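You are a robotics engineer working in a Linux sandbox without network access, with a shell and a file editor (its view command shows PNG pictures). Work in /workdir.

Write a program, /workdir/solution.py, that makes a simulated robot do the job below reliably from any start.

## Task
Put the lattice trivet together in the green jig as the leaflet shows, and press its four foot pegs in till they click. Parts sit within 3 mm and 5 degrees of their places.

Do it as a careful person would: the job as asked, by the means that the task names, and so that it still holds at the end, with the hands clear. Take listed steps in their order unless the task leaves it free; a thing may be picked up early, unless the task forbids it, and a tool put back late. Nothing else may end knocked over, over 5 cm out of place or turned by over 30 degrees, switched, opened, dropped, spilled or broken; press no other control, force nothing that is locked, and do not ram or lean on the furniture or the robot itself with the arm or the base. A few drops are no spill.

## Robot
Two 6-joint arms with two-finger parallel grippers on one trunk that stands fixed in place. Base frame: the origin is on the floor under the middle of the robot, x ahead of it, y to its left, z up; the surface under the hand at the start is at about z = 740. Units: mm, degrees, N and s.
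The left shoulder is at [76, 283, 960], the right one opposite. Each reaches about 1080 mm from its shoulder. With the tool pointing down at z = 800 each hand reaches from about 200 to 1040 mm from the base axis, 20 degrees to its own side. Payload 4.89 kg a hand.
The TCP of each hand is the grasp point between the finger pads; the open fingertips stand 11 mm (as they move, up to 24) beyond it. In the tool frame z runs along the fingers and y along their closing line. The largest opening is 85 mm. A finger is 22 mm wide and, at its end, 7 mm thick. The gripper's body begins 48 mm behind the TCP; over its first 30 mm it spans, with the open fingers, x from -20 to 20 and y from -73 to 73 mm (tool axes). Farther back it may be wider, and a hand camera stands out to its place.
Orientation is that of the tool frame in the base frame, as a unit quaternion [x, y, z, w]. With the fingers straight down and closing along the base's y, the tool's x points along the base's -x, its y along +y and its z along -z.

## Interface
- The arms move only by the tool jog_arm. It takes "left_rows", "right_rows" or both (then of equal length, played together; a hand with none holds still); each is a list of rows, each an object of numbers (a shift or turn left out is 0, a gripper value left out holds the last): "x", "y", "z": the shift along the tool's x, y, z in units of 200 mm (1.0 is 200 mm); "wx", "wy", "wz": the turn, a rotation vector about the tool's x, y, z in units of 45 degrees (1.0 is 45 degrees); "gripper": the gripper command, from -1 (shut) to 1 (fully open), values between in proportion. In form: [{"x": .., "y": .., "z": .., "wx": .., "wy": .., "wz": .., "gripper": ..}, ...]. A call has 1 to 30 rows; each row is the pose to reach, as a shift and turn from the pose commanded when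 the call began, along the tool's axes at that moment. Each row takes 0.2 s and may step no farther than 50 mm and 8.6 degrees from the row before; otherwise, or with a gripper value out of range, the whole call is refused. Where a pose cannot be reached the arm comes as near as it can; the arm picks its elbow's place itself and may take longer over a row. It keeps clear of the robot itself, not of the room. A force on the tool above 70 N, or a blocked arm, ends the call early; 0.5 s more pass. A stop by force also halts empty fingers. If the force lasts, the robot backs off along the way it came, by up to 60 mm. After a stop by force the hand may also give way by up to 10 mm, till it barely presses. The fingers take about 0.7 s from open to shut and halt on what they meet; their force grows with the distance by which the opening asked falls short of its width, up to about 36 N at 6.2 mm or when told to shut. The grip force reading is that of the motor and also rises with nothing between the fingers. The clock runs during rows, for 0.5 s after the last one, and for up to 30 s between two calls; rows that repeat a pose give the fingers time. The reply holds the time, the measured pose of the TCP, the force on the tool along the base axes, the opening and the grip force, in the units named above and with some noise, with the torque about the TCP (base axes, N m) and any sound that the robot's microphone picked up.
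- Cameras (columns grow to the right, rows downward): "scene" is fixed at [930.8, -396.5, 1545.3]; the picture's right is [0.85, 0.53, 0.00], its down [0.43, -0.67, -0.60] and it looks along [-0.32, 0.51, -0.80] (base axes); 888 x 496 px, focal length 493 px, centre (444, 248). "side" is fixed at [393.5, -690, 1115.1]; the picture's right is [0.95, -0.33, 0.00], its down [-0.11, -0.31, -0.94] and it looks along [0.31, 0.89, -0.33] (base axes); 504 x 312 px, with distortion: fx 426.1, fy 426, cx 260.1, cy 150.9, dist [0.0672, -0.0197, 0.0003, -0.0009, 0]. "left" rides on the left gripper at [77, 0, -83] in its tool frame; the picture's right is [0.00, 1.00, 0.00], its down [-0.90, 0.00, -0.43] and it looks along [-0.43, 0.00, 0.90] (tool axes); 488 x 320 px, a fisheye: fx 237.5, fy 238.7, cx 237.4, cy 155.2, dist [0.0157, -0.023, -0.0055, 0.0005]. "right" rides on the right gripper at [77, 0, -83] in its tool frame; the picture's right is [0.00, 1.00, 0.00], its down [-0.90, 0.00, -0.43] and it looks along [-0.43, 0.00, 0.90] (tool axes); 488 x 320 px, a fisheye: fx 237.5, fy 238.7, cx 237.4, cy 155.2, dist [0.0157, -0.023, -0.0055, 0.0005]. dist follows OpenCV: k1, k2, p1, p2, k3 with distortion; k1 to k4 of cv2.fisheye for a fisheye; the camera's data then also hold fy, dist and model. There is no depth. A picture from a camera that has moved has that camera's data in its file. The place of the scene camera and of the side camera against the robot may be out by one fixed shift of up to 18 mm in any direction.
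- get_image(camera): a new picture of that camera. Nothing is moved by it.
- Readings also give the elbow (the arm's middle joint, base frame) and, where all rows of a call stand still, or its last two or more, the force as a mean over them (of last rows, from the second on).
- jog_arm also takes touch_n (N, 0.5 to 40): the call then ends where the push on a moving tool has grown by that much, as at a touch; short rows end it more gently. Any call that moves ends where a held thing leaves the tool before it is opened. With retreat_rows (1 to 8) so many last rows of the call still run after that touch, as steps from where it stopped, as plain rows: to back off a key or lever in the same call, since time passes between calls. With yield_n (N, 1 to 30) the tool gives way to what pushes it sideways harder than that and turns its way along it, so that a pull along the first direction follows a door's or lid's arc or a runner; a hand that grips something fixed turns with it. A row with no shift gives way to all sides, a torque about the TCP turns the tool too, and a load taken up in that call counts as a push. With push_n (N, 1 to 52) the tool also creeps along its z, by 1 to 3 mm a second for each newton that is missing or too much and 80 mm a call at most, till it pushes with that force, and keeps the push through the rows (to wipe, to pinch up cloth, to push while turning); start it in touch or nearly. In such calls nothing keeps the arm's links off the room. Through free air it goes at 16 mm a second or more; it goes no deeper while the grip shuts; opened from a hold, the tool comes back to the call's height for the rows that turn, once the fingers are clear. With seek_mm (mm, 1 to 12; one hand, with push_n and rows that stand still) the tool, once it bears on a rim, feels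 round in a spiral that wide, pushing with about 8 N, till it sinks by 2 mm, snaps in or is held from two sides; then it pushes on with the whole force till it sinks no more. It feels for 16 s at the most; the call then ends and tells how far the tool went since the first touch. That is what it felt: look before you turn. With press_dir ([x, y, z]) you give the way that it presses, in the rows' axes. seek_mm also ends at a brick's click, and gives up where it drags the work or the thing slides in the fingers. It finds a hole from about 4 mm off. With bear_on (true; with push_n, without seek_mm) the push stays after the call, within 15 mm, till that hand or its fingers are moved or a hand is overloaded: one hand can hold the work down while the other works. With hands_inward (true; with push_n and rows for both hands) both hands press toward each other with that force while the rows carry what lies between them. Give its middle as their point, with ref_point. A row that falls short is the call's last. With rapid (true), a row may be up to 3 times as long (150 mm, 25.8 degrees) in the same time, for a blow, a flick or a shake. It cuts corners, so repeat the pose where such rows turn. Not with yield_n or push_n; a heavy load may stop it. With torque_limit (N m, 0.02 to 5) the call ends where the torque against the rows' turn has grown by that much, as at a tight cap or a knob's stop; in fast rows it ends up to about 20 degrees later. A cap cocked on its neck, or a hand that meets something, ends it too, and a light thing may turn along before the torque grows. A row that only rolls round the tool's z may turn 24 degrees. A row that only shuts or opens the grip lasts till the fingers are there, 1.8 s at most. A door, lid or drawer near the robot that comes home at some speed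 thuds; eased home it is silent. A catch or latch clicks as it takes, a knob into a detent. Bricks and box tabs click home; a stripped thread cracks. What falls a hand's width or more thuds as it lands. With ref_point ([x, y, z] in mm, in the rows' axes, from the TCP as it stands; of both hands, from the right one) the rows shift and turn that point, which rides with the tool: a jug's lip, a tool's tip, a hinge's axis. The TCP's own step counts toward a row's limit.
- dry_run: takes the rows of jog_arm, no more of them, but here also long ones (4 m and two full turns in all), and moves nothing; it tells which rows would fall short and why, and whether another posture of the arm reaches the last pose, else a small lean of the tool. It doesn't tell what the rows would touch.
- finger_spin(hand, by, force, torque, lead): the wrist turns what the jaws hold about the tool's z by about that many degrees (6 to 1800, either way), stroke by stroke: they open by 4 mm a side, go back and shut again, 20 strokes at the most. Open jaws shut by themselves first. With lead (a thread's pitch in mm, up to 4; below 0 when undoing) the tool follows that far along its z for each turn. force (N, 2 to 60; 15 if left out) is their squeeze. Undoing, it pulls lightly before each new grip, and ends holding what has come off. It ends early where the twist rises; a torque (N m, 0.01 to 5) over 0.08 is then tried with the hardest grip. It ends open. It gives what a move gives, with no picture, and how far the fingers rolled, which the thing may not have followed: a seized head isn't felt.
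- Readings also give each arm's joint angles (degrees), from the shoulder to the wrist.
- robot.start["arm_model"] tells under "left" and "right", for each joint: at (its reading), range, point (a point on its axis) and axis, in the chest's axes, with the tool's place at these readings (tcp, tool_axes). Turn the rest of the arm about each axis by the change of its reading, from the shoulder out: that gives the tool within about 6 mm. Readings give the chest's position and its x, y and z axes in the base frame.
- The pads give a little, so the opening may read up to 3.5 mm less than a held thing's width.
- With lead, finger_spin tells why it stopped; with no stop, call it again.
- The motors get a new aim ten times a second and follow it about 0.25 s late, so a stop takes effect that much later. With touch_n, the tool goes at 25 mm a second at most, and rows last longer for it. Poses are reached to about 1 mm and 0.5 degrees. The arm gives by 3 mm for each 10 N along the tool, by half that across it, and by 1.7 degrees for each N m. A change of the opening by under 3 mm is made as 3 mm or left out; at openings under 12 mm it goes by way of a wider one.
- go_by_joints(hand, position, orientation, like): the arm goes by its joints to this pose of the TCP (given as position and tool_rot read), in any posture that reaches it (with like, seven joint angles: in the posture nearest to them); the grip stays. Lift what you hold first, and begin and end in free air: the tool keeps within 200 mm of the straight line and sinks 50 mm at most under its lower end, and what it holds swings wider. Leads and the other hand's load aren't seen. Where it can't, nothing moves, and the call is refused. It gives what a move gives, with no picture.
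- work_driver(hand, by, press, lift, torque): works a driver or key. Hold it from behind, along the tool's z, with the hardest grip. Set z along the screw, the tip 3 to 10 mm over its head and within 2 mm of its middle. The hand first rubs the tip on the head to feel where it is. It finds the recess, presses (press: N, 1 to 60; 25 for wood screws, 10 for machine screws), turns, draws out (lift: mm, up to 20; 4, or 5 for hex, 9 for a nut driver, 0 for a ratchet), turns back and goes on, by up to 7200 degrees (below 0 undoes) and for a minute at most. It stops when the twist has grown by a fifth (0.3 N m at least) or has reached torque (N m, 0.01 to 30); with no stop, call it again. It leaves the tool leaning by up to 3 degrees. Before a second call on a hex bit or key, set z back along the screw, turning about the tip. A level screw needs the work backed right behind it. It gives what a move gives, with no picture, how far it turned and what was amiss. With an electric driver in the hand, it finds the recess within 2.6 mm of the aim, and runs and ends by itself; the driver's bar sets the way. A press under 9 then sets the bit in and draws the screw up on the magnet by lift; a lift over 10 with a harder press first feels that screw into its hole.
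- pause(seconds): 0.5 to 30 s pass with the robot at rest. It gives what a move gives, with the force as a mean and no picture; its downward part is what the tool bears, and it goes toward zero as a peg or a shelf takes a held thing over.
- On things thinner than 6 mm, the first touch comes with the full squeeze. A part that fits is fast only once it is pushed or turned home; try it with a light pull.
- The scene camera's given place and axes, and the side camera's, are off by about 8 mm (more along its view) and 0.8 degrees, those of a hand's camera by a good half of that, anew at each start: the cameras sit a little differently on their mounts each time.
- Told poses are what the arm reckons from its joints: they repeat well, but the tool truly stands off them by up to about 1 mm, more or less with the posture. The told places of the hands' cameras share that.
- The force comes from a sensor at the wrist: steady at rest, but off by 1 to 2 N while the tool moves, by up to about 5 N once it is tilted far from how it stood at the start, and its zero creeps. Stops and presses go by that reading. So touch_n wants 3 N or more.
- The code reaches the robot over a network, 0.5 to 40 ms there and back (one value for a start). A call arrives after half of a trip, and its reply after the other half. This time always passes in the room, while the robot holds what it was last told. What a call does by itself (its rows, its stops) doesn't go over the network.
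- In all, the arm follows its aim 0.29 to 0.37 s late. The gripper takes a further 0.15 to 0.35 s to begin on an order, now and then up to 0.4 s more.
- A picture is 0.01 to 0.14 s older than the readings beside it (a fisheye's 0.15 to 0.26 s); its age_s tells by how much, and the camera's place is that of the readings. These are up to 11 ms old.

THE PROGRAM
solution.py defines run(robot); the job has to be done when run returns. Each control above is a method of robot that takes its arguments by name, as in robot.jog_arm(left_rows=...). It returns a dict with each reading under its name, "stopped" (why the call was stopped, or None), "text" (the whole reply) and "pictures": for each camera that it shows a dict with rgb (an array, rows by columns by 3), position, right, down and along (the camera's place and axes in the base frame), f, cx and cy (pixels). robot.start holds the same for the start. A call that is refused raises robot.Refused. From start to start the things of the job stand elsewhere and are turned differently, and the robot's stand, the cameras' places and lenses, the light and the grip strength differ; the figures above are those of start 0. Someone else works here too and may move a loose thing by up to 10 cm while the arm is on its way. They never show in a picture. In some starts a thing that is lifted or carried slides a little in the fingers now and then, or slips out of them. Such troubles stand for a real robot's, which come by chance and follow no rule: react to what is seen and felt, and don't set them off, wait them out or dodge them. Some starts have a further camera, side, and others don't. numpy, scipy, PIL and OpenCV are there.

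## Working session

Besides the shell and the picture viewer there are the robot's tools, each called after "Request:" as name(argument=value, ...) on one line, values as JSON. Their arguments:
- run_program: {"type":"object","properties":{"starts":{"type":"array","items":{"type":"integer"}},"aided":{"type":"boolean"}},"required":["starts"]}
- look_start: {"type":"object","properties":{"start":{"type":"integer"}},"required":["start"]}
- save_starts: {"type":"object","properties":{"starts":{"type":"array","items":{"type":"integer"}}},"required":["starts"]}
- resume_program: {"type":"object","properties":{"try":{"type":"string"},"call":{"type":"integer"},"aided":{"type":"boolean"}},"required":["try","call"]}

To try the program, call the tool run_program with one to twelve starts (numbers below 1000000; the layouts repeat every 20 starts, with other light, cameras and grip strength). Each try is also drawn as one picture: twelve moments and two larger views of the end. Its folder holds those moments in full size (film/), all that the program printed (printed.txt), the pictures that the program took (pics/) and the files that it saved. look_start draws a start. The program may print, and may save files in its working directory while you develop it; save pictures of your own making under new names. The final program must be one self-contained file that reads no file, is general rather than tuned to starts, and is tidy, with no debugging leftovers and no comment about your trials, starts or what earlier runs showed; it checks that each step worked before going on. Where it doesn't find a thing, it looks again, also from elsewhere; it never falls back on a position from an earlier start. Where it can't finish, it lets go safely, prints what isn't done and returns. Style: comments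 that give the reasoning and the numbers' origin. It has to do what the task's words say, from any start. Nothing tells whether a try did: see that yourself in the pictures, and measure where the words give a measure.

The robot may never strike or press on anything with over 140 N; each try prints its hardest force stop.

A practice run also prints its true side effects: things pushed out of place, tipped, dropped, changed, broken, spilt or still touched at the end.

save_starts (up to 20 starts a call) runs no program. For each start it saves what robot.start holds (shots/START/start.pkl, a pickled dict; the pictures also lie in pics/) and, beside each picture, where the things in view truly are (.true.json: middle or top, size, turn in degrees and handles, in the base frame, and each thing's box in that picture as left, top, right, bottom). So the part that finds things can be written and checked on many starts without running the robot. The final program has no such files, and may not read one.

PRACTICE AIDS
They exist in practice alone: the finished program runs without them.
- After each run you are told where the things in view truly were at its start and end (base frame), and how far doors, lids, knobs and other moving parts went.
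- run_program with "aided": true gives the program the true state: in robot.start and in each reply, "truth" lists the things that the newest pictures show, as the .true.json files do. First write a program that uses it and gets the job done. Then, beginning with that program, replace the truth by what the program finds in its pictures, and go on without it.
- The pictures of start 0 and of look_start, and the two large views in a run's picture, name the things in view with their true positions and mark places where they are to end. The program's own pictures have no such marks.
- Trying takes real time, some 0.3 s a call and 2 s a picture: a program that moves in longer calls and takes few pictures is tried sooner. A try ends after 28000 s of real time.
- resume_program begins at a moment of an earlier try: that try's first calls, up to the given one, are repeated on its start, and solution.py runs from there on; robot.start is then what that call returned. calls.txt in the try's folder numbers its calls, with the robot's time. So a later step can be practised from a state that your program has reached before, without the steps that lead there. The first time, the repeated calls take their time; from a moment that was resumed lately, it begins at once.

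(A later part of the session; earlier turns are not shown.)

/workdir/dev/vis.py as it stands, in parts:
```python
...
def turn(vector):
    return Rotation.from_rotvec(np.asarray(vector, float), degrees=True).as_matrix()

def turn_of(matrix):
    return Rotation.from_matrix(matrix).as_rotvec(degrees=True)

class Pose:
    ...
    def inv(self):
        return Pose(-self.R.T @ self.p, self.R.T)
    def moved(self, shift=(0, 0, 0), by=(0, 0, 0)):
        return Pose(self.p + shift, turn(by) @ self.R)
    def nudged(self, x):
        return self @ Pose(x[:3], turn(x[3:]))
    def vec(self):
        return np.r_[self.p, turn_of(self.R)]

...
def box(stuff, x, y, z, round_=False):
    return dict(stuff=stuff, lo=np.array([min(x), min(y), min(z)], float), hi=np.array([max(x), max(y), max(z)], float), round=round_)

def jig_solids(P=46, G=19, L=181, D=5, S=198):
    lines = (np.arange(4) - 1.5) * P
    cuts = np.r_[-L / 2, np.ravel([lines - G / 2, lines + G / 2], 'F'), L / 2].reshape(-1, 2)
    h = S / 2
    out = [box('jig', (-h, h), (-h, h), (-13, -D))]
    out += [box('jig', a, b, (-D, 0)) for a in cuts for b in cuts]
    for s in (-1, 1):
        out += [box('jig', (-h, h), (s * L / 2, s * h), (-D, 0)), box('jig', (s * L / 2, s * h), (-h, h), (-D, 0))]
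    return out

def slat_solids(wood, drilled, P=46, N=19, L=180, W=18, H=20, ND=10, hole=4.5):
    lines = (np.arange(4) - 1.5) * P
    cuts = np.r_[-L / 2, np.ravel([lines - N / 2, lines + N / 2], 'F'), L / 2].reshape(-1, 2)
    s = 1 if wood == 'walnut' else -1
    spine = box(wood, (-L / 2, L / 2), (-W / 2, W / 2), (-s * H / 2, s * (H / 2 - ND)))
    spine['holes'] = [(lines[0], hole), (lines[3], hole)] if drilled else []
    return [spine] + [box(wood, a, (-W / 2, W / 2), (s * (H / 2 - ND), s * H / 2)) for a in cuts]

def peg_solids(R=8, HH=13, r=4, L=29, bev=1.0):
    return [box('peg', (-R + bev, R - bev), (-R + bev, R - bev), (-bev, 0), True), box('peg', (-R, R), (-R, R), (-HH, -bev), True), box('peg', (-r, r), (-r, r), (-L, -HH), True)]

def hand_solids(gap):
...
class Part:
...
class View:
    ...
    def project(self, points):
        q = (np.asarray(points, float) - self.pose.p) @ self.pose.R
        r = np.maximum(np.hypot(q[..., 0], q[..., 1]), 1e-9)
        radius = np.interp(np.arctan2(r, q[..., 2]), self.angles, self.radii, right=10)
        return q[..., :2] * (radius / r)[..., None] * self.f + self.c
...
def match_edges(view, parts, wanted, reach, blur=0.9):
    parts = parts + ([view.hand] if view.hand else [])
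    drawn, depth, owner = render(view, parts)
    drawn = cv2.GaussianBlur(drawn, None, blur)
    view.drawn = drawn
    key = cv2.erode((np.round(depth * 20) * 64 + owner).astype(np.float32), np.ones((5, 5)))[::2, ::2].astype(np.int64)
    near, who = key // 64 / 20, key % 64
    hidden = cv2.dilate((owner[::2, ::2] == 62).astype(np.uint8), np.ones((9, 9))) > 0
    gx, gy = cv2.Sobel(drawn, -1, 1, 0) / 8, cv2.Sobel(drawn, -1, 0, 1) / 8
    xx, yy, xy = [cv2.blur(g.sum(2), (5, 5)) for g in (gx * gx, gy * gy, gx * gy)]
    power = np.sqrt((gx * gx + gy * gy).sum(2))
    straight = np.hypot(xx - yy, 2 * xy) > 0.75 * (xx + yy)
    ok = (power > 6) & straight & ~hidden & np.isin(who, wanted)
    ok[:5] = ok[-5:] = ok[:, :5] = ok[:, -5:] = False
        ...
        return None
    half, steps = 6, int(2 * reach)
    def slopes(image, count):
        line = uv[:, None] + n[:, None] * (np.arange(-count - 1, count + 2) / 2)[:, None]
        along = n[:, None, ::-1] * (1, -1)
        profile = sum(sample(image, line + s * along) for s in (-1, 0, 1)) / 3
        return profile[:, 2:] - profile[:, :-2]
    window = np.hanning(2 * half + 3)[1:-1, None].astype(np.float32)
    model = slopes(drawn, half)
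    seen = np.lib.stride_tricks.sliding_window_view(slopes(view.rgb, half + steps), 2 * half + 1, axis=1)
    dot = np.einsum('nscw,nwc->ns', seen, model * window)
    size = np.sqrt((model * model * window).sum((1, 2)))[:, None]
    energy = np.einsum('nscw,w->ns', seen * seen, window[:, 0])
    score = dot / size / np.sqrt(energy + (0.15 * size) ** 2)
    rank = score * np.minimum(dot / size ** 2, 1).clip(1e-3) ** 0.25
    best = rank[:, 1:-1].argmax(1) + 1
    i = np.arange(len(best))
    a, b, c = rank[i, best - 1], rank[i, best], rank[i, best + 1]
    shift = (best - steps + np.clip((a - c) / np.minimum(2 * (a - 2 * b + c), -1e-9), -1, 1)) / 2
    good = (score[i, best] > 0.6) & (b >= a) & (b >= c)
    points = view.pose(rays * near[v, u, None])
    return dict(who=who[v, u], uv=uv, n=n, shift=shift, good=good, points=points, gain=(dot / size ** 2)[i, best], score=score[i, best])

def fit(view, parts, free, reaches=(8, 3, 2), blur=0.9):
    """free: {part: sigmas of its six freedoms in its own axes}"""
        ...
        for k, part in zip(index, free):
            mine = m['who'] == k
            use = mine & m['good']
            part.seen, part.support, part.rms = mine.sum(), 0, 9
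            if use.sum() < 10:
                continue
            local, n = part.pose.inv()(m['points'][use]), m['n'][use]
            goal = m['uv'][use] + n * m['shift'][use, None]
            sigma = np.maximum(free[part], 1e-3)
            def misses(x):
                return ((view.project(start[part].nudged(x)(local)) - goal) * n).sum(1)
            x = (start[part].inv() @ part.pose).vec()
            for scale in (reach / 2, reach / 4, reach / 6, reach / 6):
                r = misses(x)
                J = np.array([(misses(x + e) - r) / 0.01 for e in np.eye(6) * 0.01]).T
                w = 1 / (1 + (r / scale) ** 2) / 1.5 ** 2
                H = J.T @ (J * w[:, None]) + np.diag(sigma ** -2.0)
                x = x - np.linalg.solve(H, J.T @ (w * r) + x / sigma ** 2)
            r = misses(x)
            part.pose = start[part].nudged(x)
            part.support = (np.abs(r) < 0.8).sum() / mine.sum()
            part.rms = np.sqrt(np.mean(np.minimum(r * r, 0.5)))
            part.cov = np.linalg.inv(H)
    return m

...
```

```bash
cd /workdir
python3 - <<'EOF'
s=open('/workdir/dev/vis.py').read()
s=s.replace("def jig_solids(P=46, G=19, L=181, D=5, S=198)","def jig_solids(P=46, G=18.9, L=181, D=4.7, S=197.6)").replace("N=19, L=180","N=19.2, L=180")
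s=s.replace("    view.drawn = drawn\n","""    light = cv2.GaussianBlur(view.rgb.sum(2), None, 7) / cv2.GaussianBlur(drawn.sum(2), None, 7)
    view.drawn = drawn
""")
s=s.replace("    model = slopes(drawn, half)\n","    model = slopes(drawn, half) * light[v, u, None, None].clip(0.15, 2)\n")
open('/workdir/dev/vis.py','w').write(s)
EOF
cat > dev/arm.py <<'EOF'

DOWN = np.diag([-1.0, 1.0, -1.0])
def downward(yaw, lean=0):
    return turn([0, 0, yaw]) @ turn([0, -lean, 0]) @ DOWN

def line(a, b, step, angle=8.0):
    d = (a.inv() @ b).vec()
    n = int(max(1, np.ceil(np.linalg.norm(d[:3]) / step), np.ceil(np.linalg.norm(d[3:]) / angle)))
    return [a.nudged(d * i / n) for i in range(1, n + 1)]

class Arm:
    def __init__(self, robot, side):
        self.robot, self.side = robot, side
        self.read(robot.start)
        self.aim, self.trust, self.mount = self.pose, 1, np.zeros(6)
    def read(self, r):
        self.reply, s = r, self.side
        self.pose = Pose(r[s + '_position'], Rotation.from_quat(r[s + '_tool_rot']).as_matrix())
        self.gap, self.force = r[s + '_finger_gap'], np.array(r[s + '_contact_force'])
    def play(self, poses, gap=None, contact=False, **options):
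        for i in range(0, len(poses), 30):
            chunk = poses[i:i + 30]
            rows = [dict(zip(('x', 'y', 'z', 'wx', 'wy', 'wz'), map(float, (self.aim.inv() @ p).vec() / ([200] * 3 + [45] * 3)))) for p in chunk]
            if gap is not None:
                rows[0]['gripper'] = gap / 42.5 - 1
            self.read(self.robot.jog_arm(**{self.side + '_rows': rows}, **options))
            self.aim = chunk[-1]
            if self.reply['stopped'] or 'push_n' in options:
                self.aim, self.trust = Pose((self.aim.p[0], self.aim.p[1], self.pose.p[2]), self.aim.R), 1
                if self.reply['stopped']: return False
            elif not contact:
                self.trust = min(self.trust + 1, 8)
                self.aim = self.aim.nudged((self.aim.inv() @ self.pose).vec() / self.trust)
        return True
    def go(self, *poses, step=35, hold=1, **kw):
        path, at = [], self.aim
        for pose in poses:
            path += line(at, pose, step); at = pose
        return self.play(path + [at] * hold, **kw)
    def grip(self, gap, **kw):
        return self.play([self.aim], gap=gap, contact=True, **kw)
    def look(self):
        r = self.robot.get_image(camera=self.side)
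        view = View(r['pictures'][self.side]); view.truth = r.get('truth')
        view.pose = view.told.nudged(self.mount)
        view.hand = Part(hand_solids(self.gap), self.pose)
        return view

def calibrate(arm, jig):
    seen = []
    for shift, yaw, lean in (((0, 0, 110), 0, 0), ((0, 0, 70), 80, 0), ((0, 0, 70), -80, 0), ((10, 0, 65), 0, 20), ((0, 0, 80), 0, -15)):
        arm.go(Pose(jig.pose.p + shift, downward(yaw, lean)), hold=2)
        view = arm.look(); j = Part(jig.solids, jig.pose)
        fit(view, [j], {j: [20, 20, 20, 5, 5, 5]}, (12, 5, 2))
        seen.append((view.told, view.told.inv() @ j.pose))
    C = np.array([[x, y, 0] for x in (-70, 70) for y in (-70, 70)])
    def res(x):
        return np.concatenate([((t.nudged(x[:6]) @ o)(C) - Pose(x[6:9], turn([0, 0, x[9]]))(C)).ravel() for t, o in seen])
    r = least_squares(res, np.r_[np.zeros(6), jig.pose.p, 0])
    arm.mount, jig.pose = r.x[:6], Pose(r.x[6:9], turn([0, 0, r.x[9]]))
    print('calib', arm.side, r.x, 'rms', np.sqrt(np.mean(r.fun ** 2)))
EOF
cat > dev/exp1.py <<'EOF'

def run(robot):
    np.set_printoptions(precision=2, suppress=True, linewidth=200)
    L, R = Arm(robot,'left'), Arm(robot,'right'); rng=np.random.default_rng(1)
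    T = robot.start['truth']
    J = np.array([t for t in T if t['name']=='trivet jig'][0]['centre'])+[0,0,6]
    R.go(Pose((450,-400,1000),downward(0)))
    jig=Part(jig_solids(),Pose(J)); calibrate(L,jig)
    s=Part(slat_solids('walnut',1),Pose(J+[-7,245,-3],turn([0,0,-88])))
    L.go(Pose(s.pose.p+[0,0,60],downward(-88)),gap=36,hold=2)
    v=L.look(); fit(v,[s],{s:[9,9,1,.5,.5,5]}); print('slat',s.pose.vec())
    G=Pose(s.pose.p+[0,0,22],s.pose.R@DOWN)
    L.go(G,step=10); L.grip(0); held=L.pose.inv()@s.pose
    L.go(G.moved((0,0,40)))
    place=Pose((-69,0,5.3),turn([0,0,-90]))
    L.go((jig.pose@place@held.inv()).moved((0,0,30)))
    def survey(tag):
        nonlocal held
        v=L.look(); s.pose=L.pose@held
        fit(v,[jig,s],{jig:[3,3,1,.3,.3,1],s:[5,.5,2,.5,3,.5]},(4,2))
        held=L.pose.inv()@s.pose
        tr=[t for t in v.truth if t['name']=='drilled walnut slat' and t['centre'][1]<J[1]+100][0]
        print('   ',tag,'rel',(place.inv()@jig.pose.inv()@s.pose).vec(),'held',held.p,turn_of(held.R@DOWN),'sup %.2f %.2f'%(jig.support,s.support),'jig',jig.pose.vec()[[0,1,2,5]],tr['centre'],tr['tilt'])
    for k in range(15):
        mode=k%3
        if mode==0: off=np.r_[rng.uniform(-1.3,1.3,2),0] if k else np.zeros(3); yaw=rng.uniform(-.6,.6) if k else 0
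        L.go((jig.pose@place@held.inv()).moved((0,0,9)),step=5,hold=2); survey('hover')
        G=jig.pose@place@held.inv(); G=Pose(G.p,downward(turn_of(G.R@DOWN)[2])); A=G.moved(off,[0,0,yaw])
        L.go(A.moved((0,0,7)),A.moved((0,0,-1.5)),step=1.2,touch_n=5,hold=0)
        print(k,'mode',mode,'off',off,'%.2f'%yaw,'touch dz %.2f'%(L.pose.p[2]-G.p[2]),L.force)
        t0=L.reply['time']
        for it in range(3):
            if L.pose.p[2]-G.p[2]<.8: break
            C=Pose((A.p[0],A.p[1],L.aim.p[2]),A.R)
            if mode<2:
                a=1.2+.6*it; i=np.arange(1,29); e=np.minimum(1,np.minimum(i/6,(28-i)/3))
                P=[C.nudged(np.array([a*np.sin(j*2*np.pi/13),a*np.sin(j*2*np.pi/7),0,0,0,.5*a*np.sin(j*2*np.pi/9.5)])*q) for j,q in zip(i,e)]
                L.play(P+[C],push_n=(4,8)[mode])
            else:
                L.play([C]*2,push_n=10,seek_mm=3); print('     ',L.reply['text'].split('time:')[0][:300])
                L.aim=L.pose
            print('   dz %.2f'%(L.pose.p[2]-G.p[2]),L.pose.p-G.p,L.force,L.reply['stopped'],'%.1f s'%(L.reply['time']-t0))
        survey('end')
        L.go(L.aim.moved((0,0,12)),step=4)
EOF
cat dev/vis.py dev/arm.py dev/exp1.py > solution.py
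```

```text
(no output)
```

Request:
run_program(starts=[0], aided=true)

```text
start 0: the program ran to its end; ended at 209 s after 103 calls; force stops 0; side effects: tv low0 is still touched; picture: runs/005_start0/film.png
truly, at the start (base frame, mm): drilled walnut slat middle [646.0, 315.0, 769.0], turned -88.0 degrees; drilled maple slat middle [702.0, -175.0, 769.0], turned -92.0 degrees; plain walnut slat middle [590.0, 315.0, 769.0], turned -89.0 degrees; plain maple slat middle [758.0, -175.0, 769.0], turned -91.0 degrees; plain walnut slat middle [758.0, 315.0, 769.0], turned -91.0 degrees; plain maple slat middle [646.0, -175.0, 769.0], turned -89.0 degrees; drilled walnut slat middle [702.0, 315.0, 769.0], turned -92.0 degrees; drilled maple slat middle [590.0, -175.0, 769.0], turned -88.0 degrees; foot peg middle [808.0, 145.0, 774.0], turned -90.0 degrees; foot peg middle [808.0, 95.0, 774.0], turned -90.0 degrees; foot peg middle [808.0, 45.0, 774.0], turned -90.0 degrees; foot peg middle [808.0, -5.0, 774.0], turned -90.0 degrees; trivet jig middle [653.0, 70.0, 766.0], turned -90.0 degrees; trivet kit board middle [695.0, 70.0, 757.0], turned -90.0 degrees
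truly, at the end (base frame, mm): drilled walnut slat middle [585.0, 69.0, 789.0], turned -90.0 degrees; drilled maple slat middle [702.0, -175.0, 769.0], turned -92.0 degrees; plain walnut slat middle [590.0, 315.0, 769.0], turned -89.0 degrees; plain maple slat middle [758.0, -175.0, 769.0], turned -91.0 degrees; plain walnut slat middle [758.0, 315.0, 769.0], turned -91.0 degrees; plain maple slat middle [646.0, -175.0, 769.0], turned -89.0 degrees; drilled walnut slat middle [702.0, 315.0, 769.0], turned -92.0 degrees; drilled maple slat middle [590.0, -175.0, 769.0], turned -88.0 degrees; foot peg middle [808.0, 145.0, 774.0], turned -90.0 degrees; foot peg middle [808.0, 95.0, 774.0], turned -90.0 degrees; foot peg middle [808.0, 45.0, 774.0], turned -90.0 degrees; foot peg middle [808.0, -5.0, 774.0], turned -90.0 degrees; trivet jig middle [654.0, 69.0, 766.0], turned -90.0 degrees; trivet kit board middle [695.0, 70.0, 757.0], turned -90.0 degrees; oak drawer pull middle [405.0, -640.0, 754.0], turned 87.0 degrees; walnut candle block middle [485.0, -650.0, 754.0], turned 98.0 degrees
r rel [ 0.18  0.25  8.11 -0.18 -0.31  0.05] held [-0.8  -1.17 21.24] [-0.23 -0.38 -0.11] sup 0.88 0.64 jig [651.29  70.42 771.77   0.38] [585.0, 70.0, 787.0] 1
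10 mode 1 off [ 0.85 -0.24  0.  ] 0.06 touch dz 2.10 [-0.7  0.   0.9]
   dz -1.30 [ 0.85 -0.57 -1.3 ] [-4.3 -0.4  8. ] None 6.6 s
    end rel [ 0.33  0.17 -1.    0.13 -0.12 -0.2 ] held [-0.41 -0.98 21.33] [-0.18 -0.1   0.06] sup 0.83 0.63 jig [652.24  70.51 771.44   0.47] [585.0, 70.0, 777.0] 0
    hover rel [-0.    0.27  7.47  0.44 -0.12 -0.05] held [-0.43 -0.97 20.83] [-0.29 -0.07  0.11] sup 0.83 0.61 jig [652.38  70.73 771.62   0.34] [585.0, 70.0, 786.0] 0
11 mode 2 off [ 0.85 -0.24  0.  ] 0.06 touch dz 2.78 [-0.1 -0.1  0.9]
      
   dz -0.82 [-2.66  1.43 -0.82] [ 0.9 -0.1  0.3] stopped in row 2 (left hand): it sank and bears again, or is held from two sides; the commanded pose is now the measured one 8.2 s
    end rel [-0.28 -0.68 -0.56  1.02  0.7  -0.33] held [-0.88 -0.91 21.02] [-0.18  0.27  0.3 ] sup 0.95 0.58 jig [650.89  71.16 771.2    0.03] [583.0, 72.0, 778.0] 1
    hover rel [-0.22 -0.38  8.65 -0.07 -0.77  0.12] held [-0.86 -1.13 21.11] [-0.27 -0.51  0.17] sup 0.96 0.57 jig [650.74  71.32 771.67   0.03] [583.0, 72.0, 787.0] 1
12 mode 0 off [-1.23  0.66  0.  ] 0.05 touch dz 0.44 [0.5 0.3 0.6]
    end rel [-0.09 -0.44  1.06  0.54  0.92  0.04] held [-0.93 -1.12 20.48] [-0.34  0.44  0.1 ] sup 0.94 0.61 jig [650.83  71.31 771.7    0.02] [583.0, 72.0, 780.0] 1
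    hover rel [ 0.06 -0.53  9.03  0.01  0.1   0.08] held [-0.74 -1.05 20.81] [-0.35  0.48  0.08] sup 0.98 0.61 jig [650.77  71.32 771.39   0.  ] [583.0, 71.0, 787.0] 1
13 mode 1 off [-1.23  0.66  0.  ] 0.05 touch dz 1.14 [0.3 0.1 1.1]
   dz -1.16 [-0.72 -0.21 -1.16] [-0.1 -1.6  6.8] None 6.6 s
    end rel [-0.07 -0.39 -0.68  0.41  0.08 -0.09] held [-0.69 -0.93 20.22] [-0.27  0.49  0.13] sup 0.95 0.62 jig [650.76  71.17 771.5    0.04] [583.0, 71.0, 777.0] 0
    hover rel [ 0.65 -0.16  7.32  0.25  0.05 -0.  ] held [-0.59 -0.97 20.84] [-0.36  0.23  0.1 ] sup 0.97 0.60 jig [650.68  71.54 771.39   0.07] [583.0, 71.0, 786.0] 0
14 mode 2 off [-1.23  0.66  0.  ] 0.05 touch dz 1.13 [ 0.4 -0.7  0.1]
      
   dz -1.27 [ 1.86 -2.49 -1.27] [-0.1  0.1  1.2] stopped in row 2 (left hand): it sank and bears again, or is held from two sides; the commanded pose is now the measured one 7.8 s
    end rel [ 1.2   0.39 -1.47  0.12 -0.27 -0.12] held [-0.47 -0.93 20.35] [-0.31  1.23 -0.07] sup 0.79 0.61 jig [652.18  70.24 771.89   0.35] [585.0, 69.0, 778.0] 0
```

```bash
cd /workdir; grep -v hover runs/005_start0/printed.txt | cut -c1-200 | head -64
```

```text
calib left [  2.36   2.18  -1.51  -0.16   0.49   0.01 651.52  70.28 771.24   0.16] rms 0.15588486829978926
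slat [644.61 315.47 768.73   0.16   0.2  -87.6 ]
0 mode 0 off [0. 0. 0.] 0.00 touch dz -0.65 [ 0.4 -0.4  1.4]
    end rel [ 0.13  0.08 -0.92  0.13 -0.33  0.04] held [-1.09 -0.73 22.61] [ 0.12 -0.12  0.  ] sup 0.89 0.67 jig [651.47  70.62 771.42   0.12] [584.0, 71.0, 778.0] 0
1 mode 1 off [0. 0. 0.] 0.00 touch dz -0.98 [ 0.1  0.  -0.6]
    end rel [ 0.03 -0.06 -0.69  0.1  -0.06  0.03] held [-0.84 -0.85 22.16] [0.16 0.15 0.03] sup 0.88 0.61 jig [651.29  70.55 771.72   0.1 ] [584.0, 71.0, 778.0] 0
2 mode 2 off [0. 0. 0.] 0.00 touch dz -1.15 [0.2 0.3 0.5]
    end rel [ 0.1   0.18 -0.81  0.06 -0.17  0.04] held [-1.06 -0.94 22.07] [ 0.19  0.02 -0.02] sup 0.88 0.63 jig [651.36  70.44 771.74   0.14] [584.0, 70.0, 778.0] 0
3 mode 0 off [0.03 1.17 0.  ] -0.43 touch dz 1.70 [ 0.  -0.2  0. ]
   dz -0.60 [ 0.29  0.61 -0.6 ] [-1.5 -1.3  2.7] None 6.5 s
    end rel [ 0.2  -0.04 -0.11 -0.09  0.45 -0.01] held [-0.54 -1.11 22.09] [ 0.12  0.85 -0.18] sup 0.91 0.58 jig [651.55  71.58 771.59   0.03] [584.0, 71.0, 779.0] 1
4 mode 1 off [0.03 1.17 0.  ] -0.43 touch dz 0.99 [0.4 0.  0.8]
   dz 0.19 [ 0.48 -0.45  0.19] [-1.8 -2.6  6.8] None 6.5 s
    end rel [-0.11 -0.16  0.72  0.19  1.11 -0.34] held [-0.69 -0.91 22.23] [ 0.04  1.34 -0.12] sup 0.88 0.58 jig [652.22  71.53 771.39   0.06] [585.0, 72.0, 780.0] 1
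5 mode 2 off [0.03 1.17 0.  ] -0.43 touch dz 1.35 [ 0.1 -0.3  0.8]
      
   dz -1.55 [-1.44 -3.04 -1.55] [-1.  -0.9  1.4] stopped in row 2 (left hand): it sank and bears again, or is held from two sides; the commanded pose is now the measured one 10.4 s
    end rel [ 0.97 -0.31 -1.05 -0.09 -0.27 -0.51] held [-0.79 -1.18 21.7 ] [ 0.01  0.62 -0.55] sup 0.92 0.60 jig [650.61  69.76 771.37   0.17] [583.0, 69.0, 778.0] 0
6 mode 0 off [ 1.17 -0.49  0.  ] -0.09 touch dz 1.81 [-0.5 -0.9  0.6]
   dz -2.19 [ 0.92 -0.14 -2.19] [-0.7  0.2  5.1] None 6.5 s
    end rel [ 0.76 -0.06 -1.57  0.31 -0.35 -0.16] held [-1.23 -0.86 21.78] [ 0.    0.08 -0.34] sup 0.83 0.60 jig [652.    69.82 771.52  -0.23] [585.0, 70.0, 777.0] 0
7 mode 1 off [ 1.17 -0.49  0.  ] -0.09 touch dz 2.06 [-0.8  0.3  0.6]
   dz -1.84 [ 0.64 -1.22 -1.84] [-5.   0.2  8.6] None 6.5 s
    end rel [ 0.65  0.15 -1.43  0.24 -0.58 -0.05] held [-1.18 -1.22 21.76] [-0.14 -0.48 -0.42] sup 0.84 0.63 jig [652.38  69.53 771.34  -0.01] [585.0, 69.0, 777.0] 0
8 mode 2 off [ 1.17 -0.49  0.  ] -0.09 touch dz 1.66 [-0.2  0.4  0.6]
      
   dz -1.54 [-2.74 -0.2  -1.54] [ 1.4 -0.1  0.4] stopped in row 2 (left hand): it sank and bears again, or is held from two sides; the commanded pose is now the measured one 7.8 s
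    end rel [-0.16 -0.71 -0.59  1.07  0.01 -0.25] held [-0.52 -0.9  21.29] [-0.07 -0.07 -0.09] sup 0.90 0.57 jig [650.79  70.02 771.16   0.18] [583.0, 70.0, 778.0] 1
9 mode 0 off [ 0.85 -0.24  0.  ] 0.06 touch dz 2.17 [-0.6 -0.4  1.2]
   dz -0.93 [ 0.73 -0.79 -0.93] [ 0.6 -0.5  3.6] None 6.6 s
    end rel [ 0.65 -0.43 -1.07  0.52 -0.21 -0.34] held [-0.59 -0.9  21.05] [-0.15 -0.15 -0.07] sup 0.85 0.59 jig [651.96  70.35 771.67   0.49] [584.0, 69.0, 777.0] 0
10 mode 1 off [ 0.85 -0.24  0.  ] 0.06 touch dz 2.10 [-0.7  0.   0.9]
   dz -1.30 [ 0.85 -0.57 -1.3 ] [-4.3 -0.4  8. ] None 6.6 s
    end rel [ 0.33  0.17 -1.    0.13 -0.12 -0.2 ] held [-0.41 -0.98 21.33] [-0.18 -0.1   0.06] sup 0.83 0.63 jig [652.24  70.51 771.44   0.47] [585.0, 70.0, 777.0] 0
11 mode 2 off [ 0.85 -0.24  0.  ] 0.06 touch dz 2.78 [-0.1 -0.1  0.9]
      
   dz -0.82 [-2.66  1.43 -0.82] [ 0.9 -0.1  0.3] stopped in row 2 (left hand): it sank and bears again, or is held from two sides; the commanded pose is now the measured one 8.2 s
    end rel [-0.28 -0.68 -0.56  1.02  0.7  -0.33] held [-0.88 -0.91 21.02] [-0.18  0.27  0.3 ] sup 0.95 0.58 jig [650.89  71.16 771.2    0.03] [583.0, 72.0, 778.0] 1
12 mode 0 off [-1.23  0.66  0.  ] 0.05 touch dz 0.44 [0.5 0.3 0.6]
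    end rel [-0.09 -0.44  1.06  0.54  0.92  0.04] held [-0.93 -1.12 20.48] [-0.34  0.44  0.1 ] sup 0.94 0.61 jig [650.83  71.31 771.7    0.02] [583.0, 72.0, 780.0] 1
13 mode 1 off [-1.23  0.66  0.  ] 0.05 touch dz 1.14 [0.3 0.1 1.1]
   dz -1.16 [-0.72 -0.21 -1.16] [-0.1 -1.6  6.8] None 6.6 s
    end rel [-0.07 -0.39 -0.68  0.41  0.08 -0.09] held [-0.69 -0.93 20.22] [-0.27  0.49  0.13] sup 0.95 0.62 jig [650.76  71.17 771.5    0.04] [583.0, 71.0, 777.0] 0
14 mode 2 off [-1.23  0.66  0.  ] 0.05 touch dz 1.13 [ 0.4 -0.7  0.1]
      
   dz -1.27 [ 1.86 -2.49 -1.27] [-0.1  0.1  1.2] stopped in row 2 (left hand): it sank and bears again, or is held from two sides; the commanded pose is now the measured one 7.8 s
    end rel [ 1.2   0.39 -1.47  0.12 -0.27 -0.12] held [-0.47 -0.93 20.35] [-0.31  1.23 -0.07] sup 0.79 0.61 jig [652.18  70.24 771.89   0.35] [585.0, 69.0, 778.0] 0
```

```bash
cd /workdir
python3 - <<'EOF'
s=open('/workdir/dev/vis.py').read()
s=s.replace("""    return dict(who=who[v, u],""","""    return dict(bright=np.tanh(model[:, half].sum(1) / 10), who=who[v, u],""")
s=s.replace("""            sigma = np.maximum(free[part], 1e-3)
            def misses(x):
                return ((view.project(start[part].nudged(x)(local)) - goal) * n).sum(1)
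            x = (start[part].inv() @ part.pose).vec()
""","""            sigma, bright = np.r_[np.maximum(free[part], 1e-3), 0.3], m['bright'][use]
            def misses(x):
                return ((view.project(start[part].nudged(x[:6])(local)) - goal) * n).sum(1) - x[6] * bright
            x = np.r_[(start[part].inv() @ part.pose).vec(), 0]
""").replace("np.eye(6) * 0.01","np.eye(7) * 0.01").replace("part.pose = start[part].nudged(x)\n","part.pose, part.bleed = start[part].nudged(x[:6]), x[6]\n")
open('/workdir/dev/vis.py','w').write(s)
EOF
cat > dev/exp2.py <<'EOF'

import pickle
def battens():
    return [box('hand', *q, (-13, -5)) for s in (-1, 1) for q in (((s*100, s*110), (-70, 70)), ((-70, 70), (s*100, s*110)))]
def run(robot):
    np.set_printoptions(precision=2, suppress=True, linewidth=200)
    L, R = Arm(robot,'left'), Arm(robot,'right'); rng=np.random.default_rng(1)
    T = robot.start['truth']; LOG=[]
    J = np.array([t for t in T if t['name']=='trivet jig'][0]['centre'])+[0,0,6]
    def park(a): a.go(Pose((a.aim.p[0],a.aim.p[1],900),a.aim.R),Pose((450,400 if a is L else -400,980),downward(0)),gap=40)
    park(R)
    jig=Part(jig_solids(),Pose(J)); calibrate(L,jig); jig.solids=jig.solids+battens()
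    done=[]
    def truth(v,name,p):
        c=[t for t in v.truth if t['name']==name]
        if not c: return None
        t=min(c,key=lambda t:np.linalg.norm(t['centre']-p)); return t['centre'],t['yaw'],t['tilt']
    def job(A,name,p,yaw,place,gyaw,lift,dz):
        peg=name=='foot peg'
        s=Part(peg_solids() if peg else slat_solids(name.split()[1],name[0]=='d'),Pose(J+p,turn([0,0,yaw])))
        print('==',name,p)
        A.go(Pose(np.r_[A.aim.p[:2],850],A.aim.R),Pose(np.r_[s.pose.p[:2],850],downward(gyaw)),Pose(s.pose.p+[0,0,dz+35],downward(gyaw)),gap=36,hold=2)
        v=A.look(); tr=truth(v,name,s.pose.p)
        if np.linalg.norm(tr[0][:2]-s.pose.p[:2])>5:
            print('MOVED',tr,s.pose.p); s.pose=Pose(np.r_[tr[0][:2],s.pose.p[2]],turn([0,0,yaw+(tr[1]-yaw+90)%180-90]))
            gyaw+=(tr[1]-yaw+90)%180-90
            A.go(Pose(s.pose.p+[0,0,dz+35],downward(gyaw)),hold=2); v=A.look()
        fit(v,[s],{s:[9,9,.5,.3,.3,0 if peg else 5]}); print('found',s.pose.vec(),'%.2f'%s.support,tr)
        s.pose=Pose(np.r_[s.pose.p[:2],jig.pose.p[2]+p[2]],turn([0,0,s.pose.vec()[5]]))
        G=Pose(s.pose.p+[0,0,dz],downward(gyaw if peg else gyaw+(s.pose.vec()[5]-gyaw+90)%180-90))
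        A.go(G.moved((0,0,25)),G,step=5,touch_n=10); A.grip(0); held=A.pose.inv()@s.pose; print('grip',A.gap,A.reply[A.side+'_gripper_force'],held.p)
        A.go(G.moved((0,0,40)),step=10)
        def goal(base):
            G=min((base@Pose(R=turn([0,0,k]))@held.inv() for k in (0,180)),key=lambda g:abs(turn_of(g.R@DOWN)[2]-(gyaw if 'walnut' in name else 0)))
            tip=held((0,0,-29 if peg else -10)); R_=downward(turn_of(G.R@DOWN)[2])
            return Pose(G(tip)-R_@tip,R_)
        G=goal(jig.pose@place)
        ok=A.go(Pose(np.r_[G.p[:2],A.aim.p[2]],G.R)); 
        if not ok: print('CARRY',A.reply['stopped'],A.gap)
        def survey(tag):
            nonlocal held
            v=A.look(); s.pose=A.pose@held
            before=jig.pose
            fit(v,[jig,s]+done,{jig:[3,3,1,.3,.3,1]},(4,2))
            for d in done: d.pose=jig.pose@before.inv()@d.pose
            near=[d for d in done if d.kind==('maple' if peg else 'walnut') and 'walnut' not in name]
            fit(v,[jig,s]+done,{s:[5,1,2,.5,3,0 if peg else .5],**{d:[.5,.5,.1,.1,.1,.2] for d in near}},(5,2))
            held=A.pose.inv()@s.pose
            rel=(jig.pose@place).inv()@s.pose
            print('   ',tag,'rel',rel.p,turn_of(rel.R@rel.R)/2,'held',held.p,turn_of(held.R@DOWN),'sup %.2f %.2f bl %.2f'%(jig.support,s.support,s.bleed),truth(v,name,s.pose.p),A.gap)
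            if near: print('        ',*[(jig.pose@d.place).inv()(d.pose.p)[:2] for d in near])
            LOG.append(dict(rgb=v.rgb.astype(np.uint8),tag=tag,name=name))
            return near
        for k in range(5):
            A.go(goal(jig.pose@place).moved((0,0,lift+3)),step=5,hold=2); near=survey('hover')
            base=jig.pose@place
            if peg:
                m=min(near,key=lambda d:np.linalg.norm(d.pose.p-base.p)); h=min(m.pose([(69,0,0),(-69,0,0)]),key=lambda q:np.linalg.norm(q-base.p)); base=Pose(np.r_[h[:2],base.p[2]],base.R)
            elif near:
                o=np.array([base.inv().R@(d.pose.p-(jig.pose@d.place).p) for d in near]); o=(o.max(0)+o.min(0))/2; base=base@Pose((o[0],o[1],0))
            G=goal(base)
            A.go(G.moved((0,0,lift+1.5)),G.moved((0,0,-3)),step=1.5,touch_n=6,hold=0)
            dz_=A.pose.p[2]-G.p[2]
            print(k,'touch dz %.2f'%dz_,A.pose.p-G.p,A.reply['stopped'] and A.reply['stopped'][:70])
            F0=A.force; M0=np.array(A.reply[A.side+'_moment'])
            A.play([A.aim.moved((0,0,-3))]*3,contact=True); dz_=A.pose.p[2]-G.p[2]
            print('   press dz %.2f'%dz_,A.force-F0,np.array(A.reply[A.side+'_moment'])-M0, A.reply['text'].split('time:')[0][:200])
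            survey('end')
            if dz_<(8 if peg else .5): break
        if peg:
            for f in (10,15,20,25,32):
                A.play([A.aim]*6,push_n=f); print('  push',f,'dz %.2f'%(A.pose.p[2]-G.p[2]),A.force,[l for l in A.reply['text'].split('\n') if not l.startswith(('left','right','chest','time'))],[k for k in A.reply if not k.startswith(('left','right','chest','time'))])
        A.go(Pose(np.r_[A.aim.p[:2],A.pose.p[2]+.5],A.aim.R),contact=True)
        A.grip(28); A.go(A.aim.moved((0,0,35)),step=10,hold=2)
        s.pose=jig.pose@place; s.place=place; s.kind='peg' if peg else name.split()[1]; done.append(s)
        v=A.look(); fit(v,[jig]+done,{jig:[3,3,1,.3,.3,1],s:[2,2,3,1,2,0 if peg else 1]},(4,2))
        print('   after',((jig.pose@place).inv()@s.pose).vec(),'%.2f'%s.support,truth(v,name,s.pose.p)); s.pose=jig.pose@place
    W=lambda x:Pose((x,0,5.3),turn([0,0,-90])); M=lambda y:Pose((0,y,5.3))
    job(L,'drilled walnut slat',(-7,245,-3),-88,W(-69),-88,4.7,22)
    job(L,'drilled walnut slat',(49,245,-3),-92,W(69),-92,4.7,22)
    job(L,'plain walnut slat',(-63,245,-3),-89,W(-23),-89,4.7,22)
    job(L,'plain walnut slat',(105,245,-3),-91,W(23),-91,4.7,22)
    park(L); calibrate(R,Part(jig.solids[:-4],jig.pose))
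    job(R,'plain maple slat',(-7,-245,-3),-89,M(23),91,20,22)
    job(R,'plain maple slat',(105,-245,-3),-91,M(-23),89,20,22)
    job(R,'drilled maple slat',(-63,-245,-3),-88,M(69),92,20,22)
    job(R,'drilled maple slat',(49,-245,-3),-92,M(-69),88,20,22)
    job(R,'foot peg',(155,-75,16),0,Pose((69,-69,28.3)),0,16,14)
    job(R,'foot peg',(155,-25,16),0,Pose((-69,-69,28.3)),0,16,14)
    park(R)
    job(L,'foot peg',(155,25,16),0,Pose((69,69,28.3)),0,16,14)
    job(L,'foot peg',(155,75,16),0,Pose((-69,69,28.3)),0,16,14)
    park(L)
EOF
cat dev/vis.py dev/arm.py dev/exp2.py > solution.py
```

```text
(no output)
```

Request:
run_program(starts=[0], aided=true)

```text
start 0: the program ran to its end; ended at 408 s after 234 calls; force stops 0; side effects: none; picture: runs/006_start0/film.png
truly, at the start (base frame, mm): drilled walnut slat middle [646.0, 315.0, 769.0], turned -88.0 degrees; drilled maple slat middle [702.0, -175.0, 769.0], turned -92.0 degrees; plain walnut slat middle [590.0, 315.0, 769.0], turned -89.0 degrees; plain maple slat middle [758.0, -175.0, 769.0], turned -91.0 degrees; plain walnut slat middle [758.0, 315.0, 769.0], turned -91.0 degrees; plain maple slat middle [646.0, -175.0, 769.0], turned -89.0 degrees; drilled walnut slat middle [702.0, 315.0, 769.0], turned -92.0 degrees; drilled maple slat middle [590.0, -175.0, 769.0], turned -88.0 degrees; foot peg middle [808.0, 145.0, 774.0], turned -90.0 degrees; foot peg middle [808.0, 95.0, 774.0], turned -90.0 degrees; foot peg middle [808.0, 45.0, 774.0], turned -90.0 degrees; foot peg middle [808.0, -5.0, 774.0], turned -90.0 degrees; trivet jig middle [653.0, 70.0, 766.0], turned -90.0 degrees; trivet kit board middle [695.0, 70.0, 757.0], turned -90.0 degrees
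truly, at the end (base frame, mm): drilled walnut slat middle [585.0, 70.0, 777.0], turned -90.0 degrees; drilled maple slat middle [654.0, 1.0, 777.0], turned 180.0 degrees; plain walnut slat middle [631.0, 70.0, 777.0], turned -90.0 degrees; plain maple slat middle [654.0, 47.0, 777.0], turned -180.0 degrees; plain walnut slat middle [677.0, 70.0, 777.0], turned -90.0 degrees; plain maple slat middle [654.0, 93.0, 777.0], turned -180.0 degrees; drilled walnut slat middle [723.0, 70.0, 778.0], turned -90.0 degrees; drilled maple slat middle [654.0, 139.0, 777.0], turned -180.0 degrees; foot peg middle [585.0, 139.0, 785.0], turned -89.0 degrees; foot peg middle [723.0, 139.0, 785.0], turned -90.0 degrees; foot peg middle [586.0, 1.0, 786.0], turned -90.0 degrees; foot peg middle [723.0, 1.0, 785.0], turned -90.0 degrees; oak drawer pull middle [405.0, -640.0, 754.0], turned 87.0 degrees; walnut candle block middle [485.0, -650.0, 754.0], turned 98.0 degrees; beech door wedge middle [570.0, -640.0, 754.0], turned 94.0 degrees; trivet jig middle [654.0, 71.0, 766.0], turned -90.0 degrees
 sup 0.73 0.50 bl -0.03 ([721.0, 139.0, 802.0], -90.0, 1) 15.9
         [-0.19  1.41] [-0.31  3.  ] [ 0.4  -0.34] [-1.31 -0.25]
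    hover rel [-0.42 -0.89 18.35] [-0.07  2.32 -0.19] held [ 0.73  0.43 13.84] [ 0.28  2.14 -0.34] sup 0.77 0.49 bl 0.01 ([722.0, 139.0, 806.0], -90.0, 1) 15.9
         [-0.12  1.45] [-0.23  3.14] [ 0.39 -0.4 ] [-1.37  0.15]
1 touch dz 7.98 [-0.46  0.04  7.98] stopped in row 12 (left hand): the force on the tool changed by as muc
   press dz 6.38 [-0.7  0.1  3.5] [ 0.06 -0.01  0.01] 
    end rel [ 0.64 -0.97  6.72] [ 0.29  3.19 -0.15] held [ 1.05  0.47 13.65] [ 0.28  3.44 -0.33] sup 0.79 0.34 bl -0.08 ([724.0, 139.0, 794.0], -90.0, 1) 15.9
         [0.05 0.97] [-0.24  2.8 ] [ 0.4  -0.94] [-1.44  1.15]
  push 10 dz 2.48 [-1.9  0.8  8.7] [] ['stopped', 'text', 'truth', 'pictures']
  push 15 dz 1.18 [-2.5  0.8 14.7] [] ['stopped', 'text', 'truth', 'pictures']
  push 20 dz -2.72 [-5.   1.2 18.4] ['heard: snap'] ['stopped', 'text', 'heard', 'truth', 'pictures']
  push 25 dz -7.12 [-3.5  1.3 22.6] [] ['stopped', 'text', 'truth', 'pictures']
  push 32 dz -7.22 [-7.1  0.6 31.2] [] ['stopped', 'text', 'truth', 'pictures']
   after [ 0.47 -0.55 -2.62  0.04  0.67 -0.04] 0.54 ([723.0, 139.0, 785.0], -90.0, 1)
== foot peg (155, 75, 16)
found [807.07 145.19 787.96   0.    -0.03   0.  ] 0.67 ([808.0, 145.0, 774.0], -90.0, 0)
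grip 15.9 35.4 [-0.27 -0.09  8.42]
    hover rel [-2.13 -0.98 16.64] [ 0.33  0.92 -0.21] held [1.28 0.08 8.4 ] [-0.11  0.93  0.11] sup 0.70 0.39 bl -0.04 ([583.0, 139.0, 803.0], -90.0, 1) 15.9
         [-0.17  1.6 ] [-0.39  3.01] [-0.14 -0.43] [-0.95  3.19]
0 touch dz 4.65 [ 0.35 -0.25  4.65] stopped in row 14 (left hand): the force on the tool changed by as muc
   press dz 4.45 [-1.2  0.4  6.9] [ 0.05  0.08 -0.01] 
    end rel [-0.51 -0.49  5.13] [0.41 2.51 0.28] held [2.64 0.67 8.27] [-0.09  2.41  0.11] sup 0.78 0.31 bl -0.09 ([585.0, 139.0, 790.0], -90.0, 0) 15.9
         [-0.4  1.4] [-0.53  2.87] [-0.53 -0.55] [-0.65  4.1 ]
  push 10 dz 3.95 [-2.   1.6  9.6] [] ['stopped', 'text', 'truth', 'pictures']
  push 15 dz 2.75 [-3.1  1.6 13.6] [] ['stopped', 'text', 'truth', 'pictures']
  push 20 dz -1.45 [-4.4  2.2 19.6] ['heard: snap'] ['stopped', 'text', 'heard', 'truth', 'pictures']
  push 25 dz -2.25 [-5.5  2.3 24.7] [] ['stopped', 'text', 'truth', 'pictures']
  push 32 dz -2.35 [-6.7  1.  33.4] [] ['stopped', 'text', 'truth', 'pictures']
   after [-1.09 -1.54 -0.53 -0.15  1.14 -0.01] 0.54 ([585.0, 139.0, 785.0], -89.0, 0)
```

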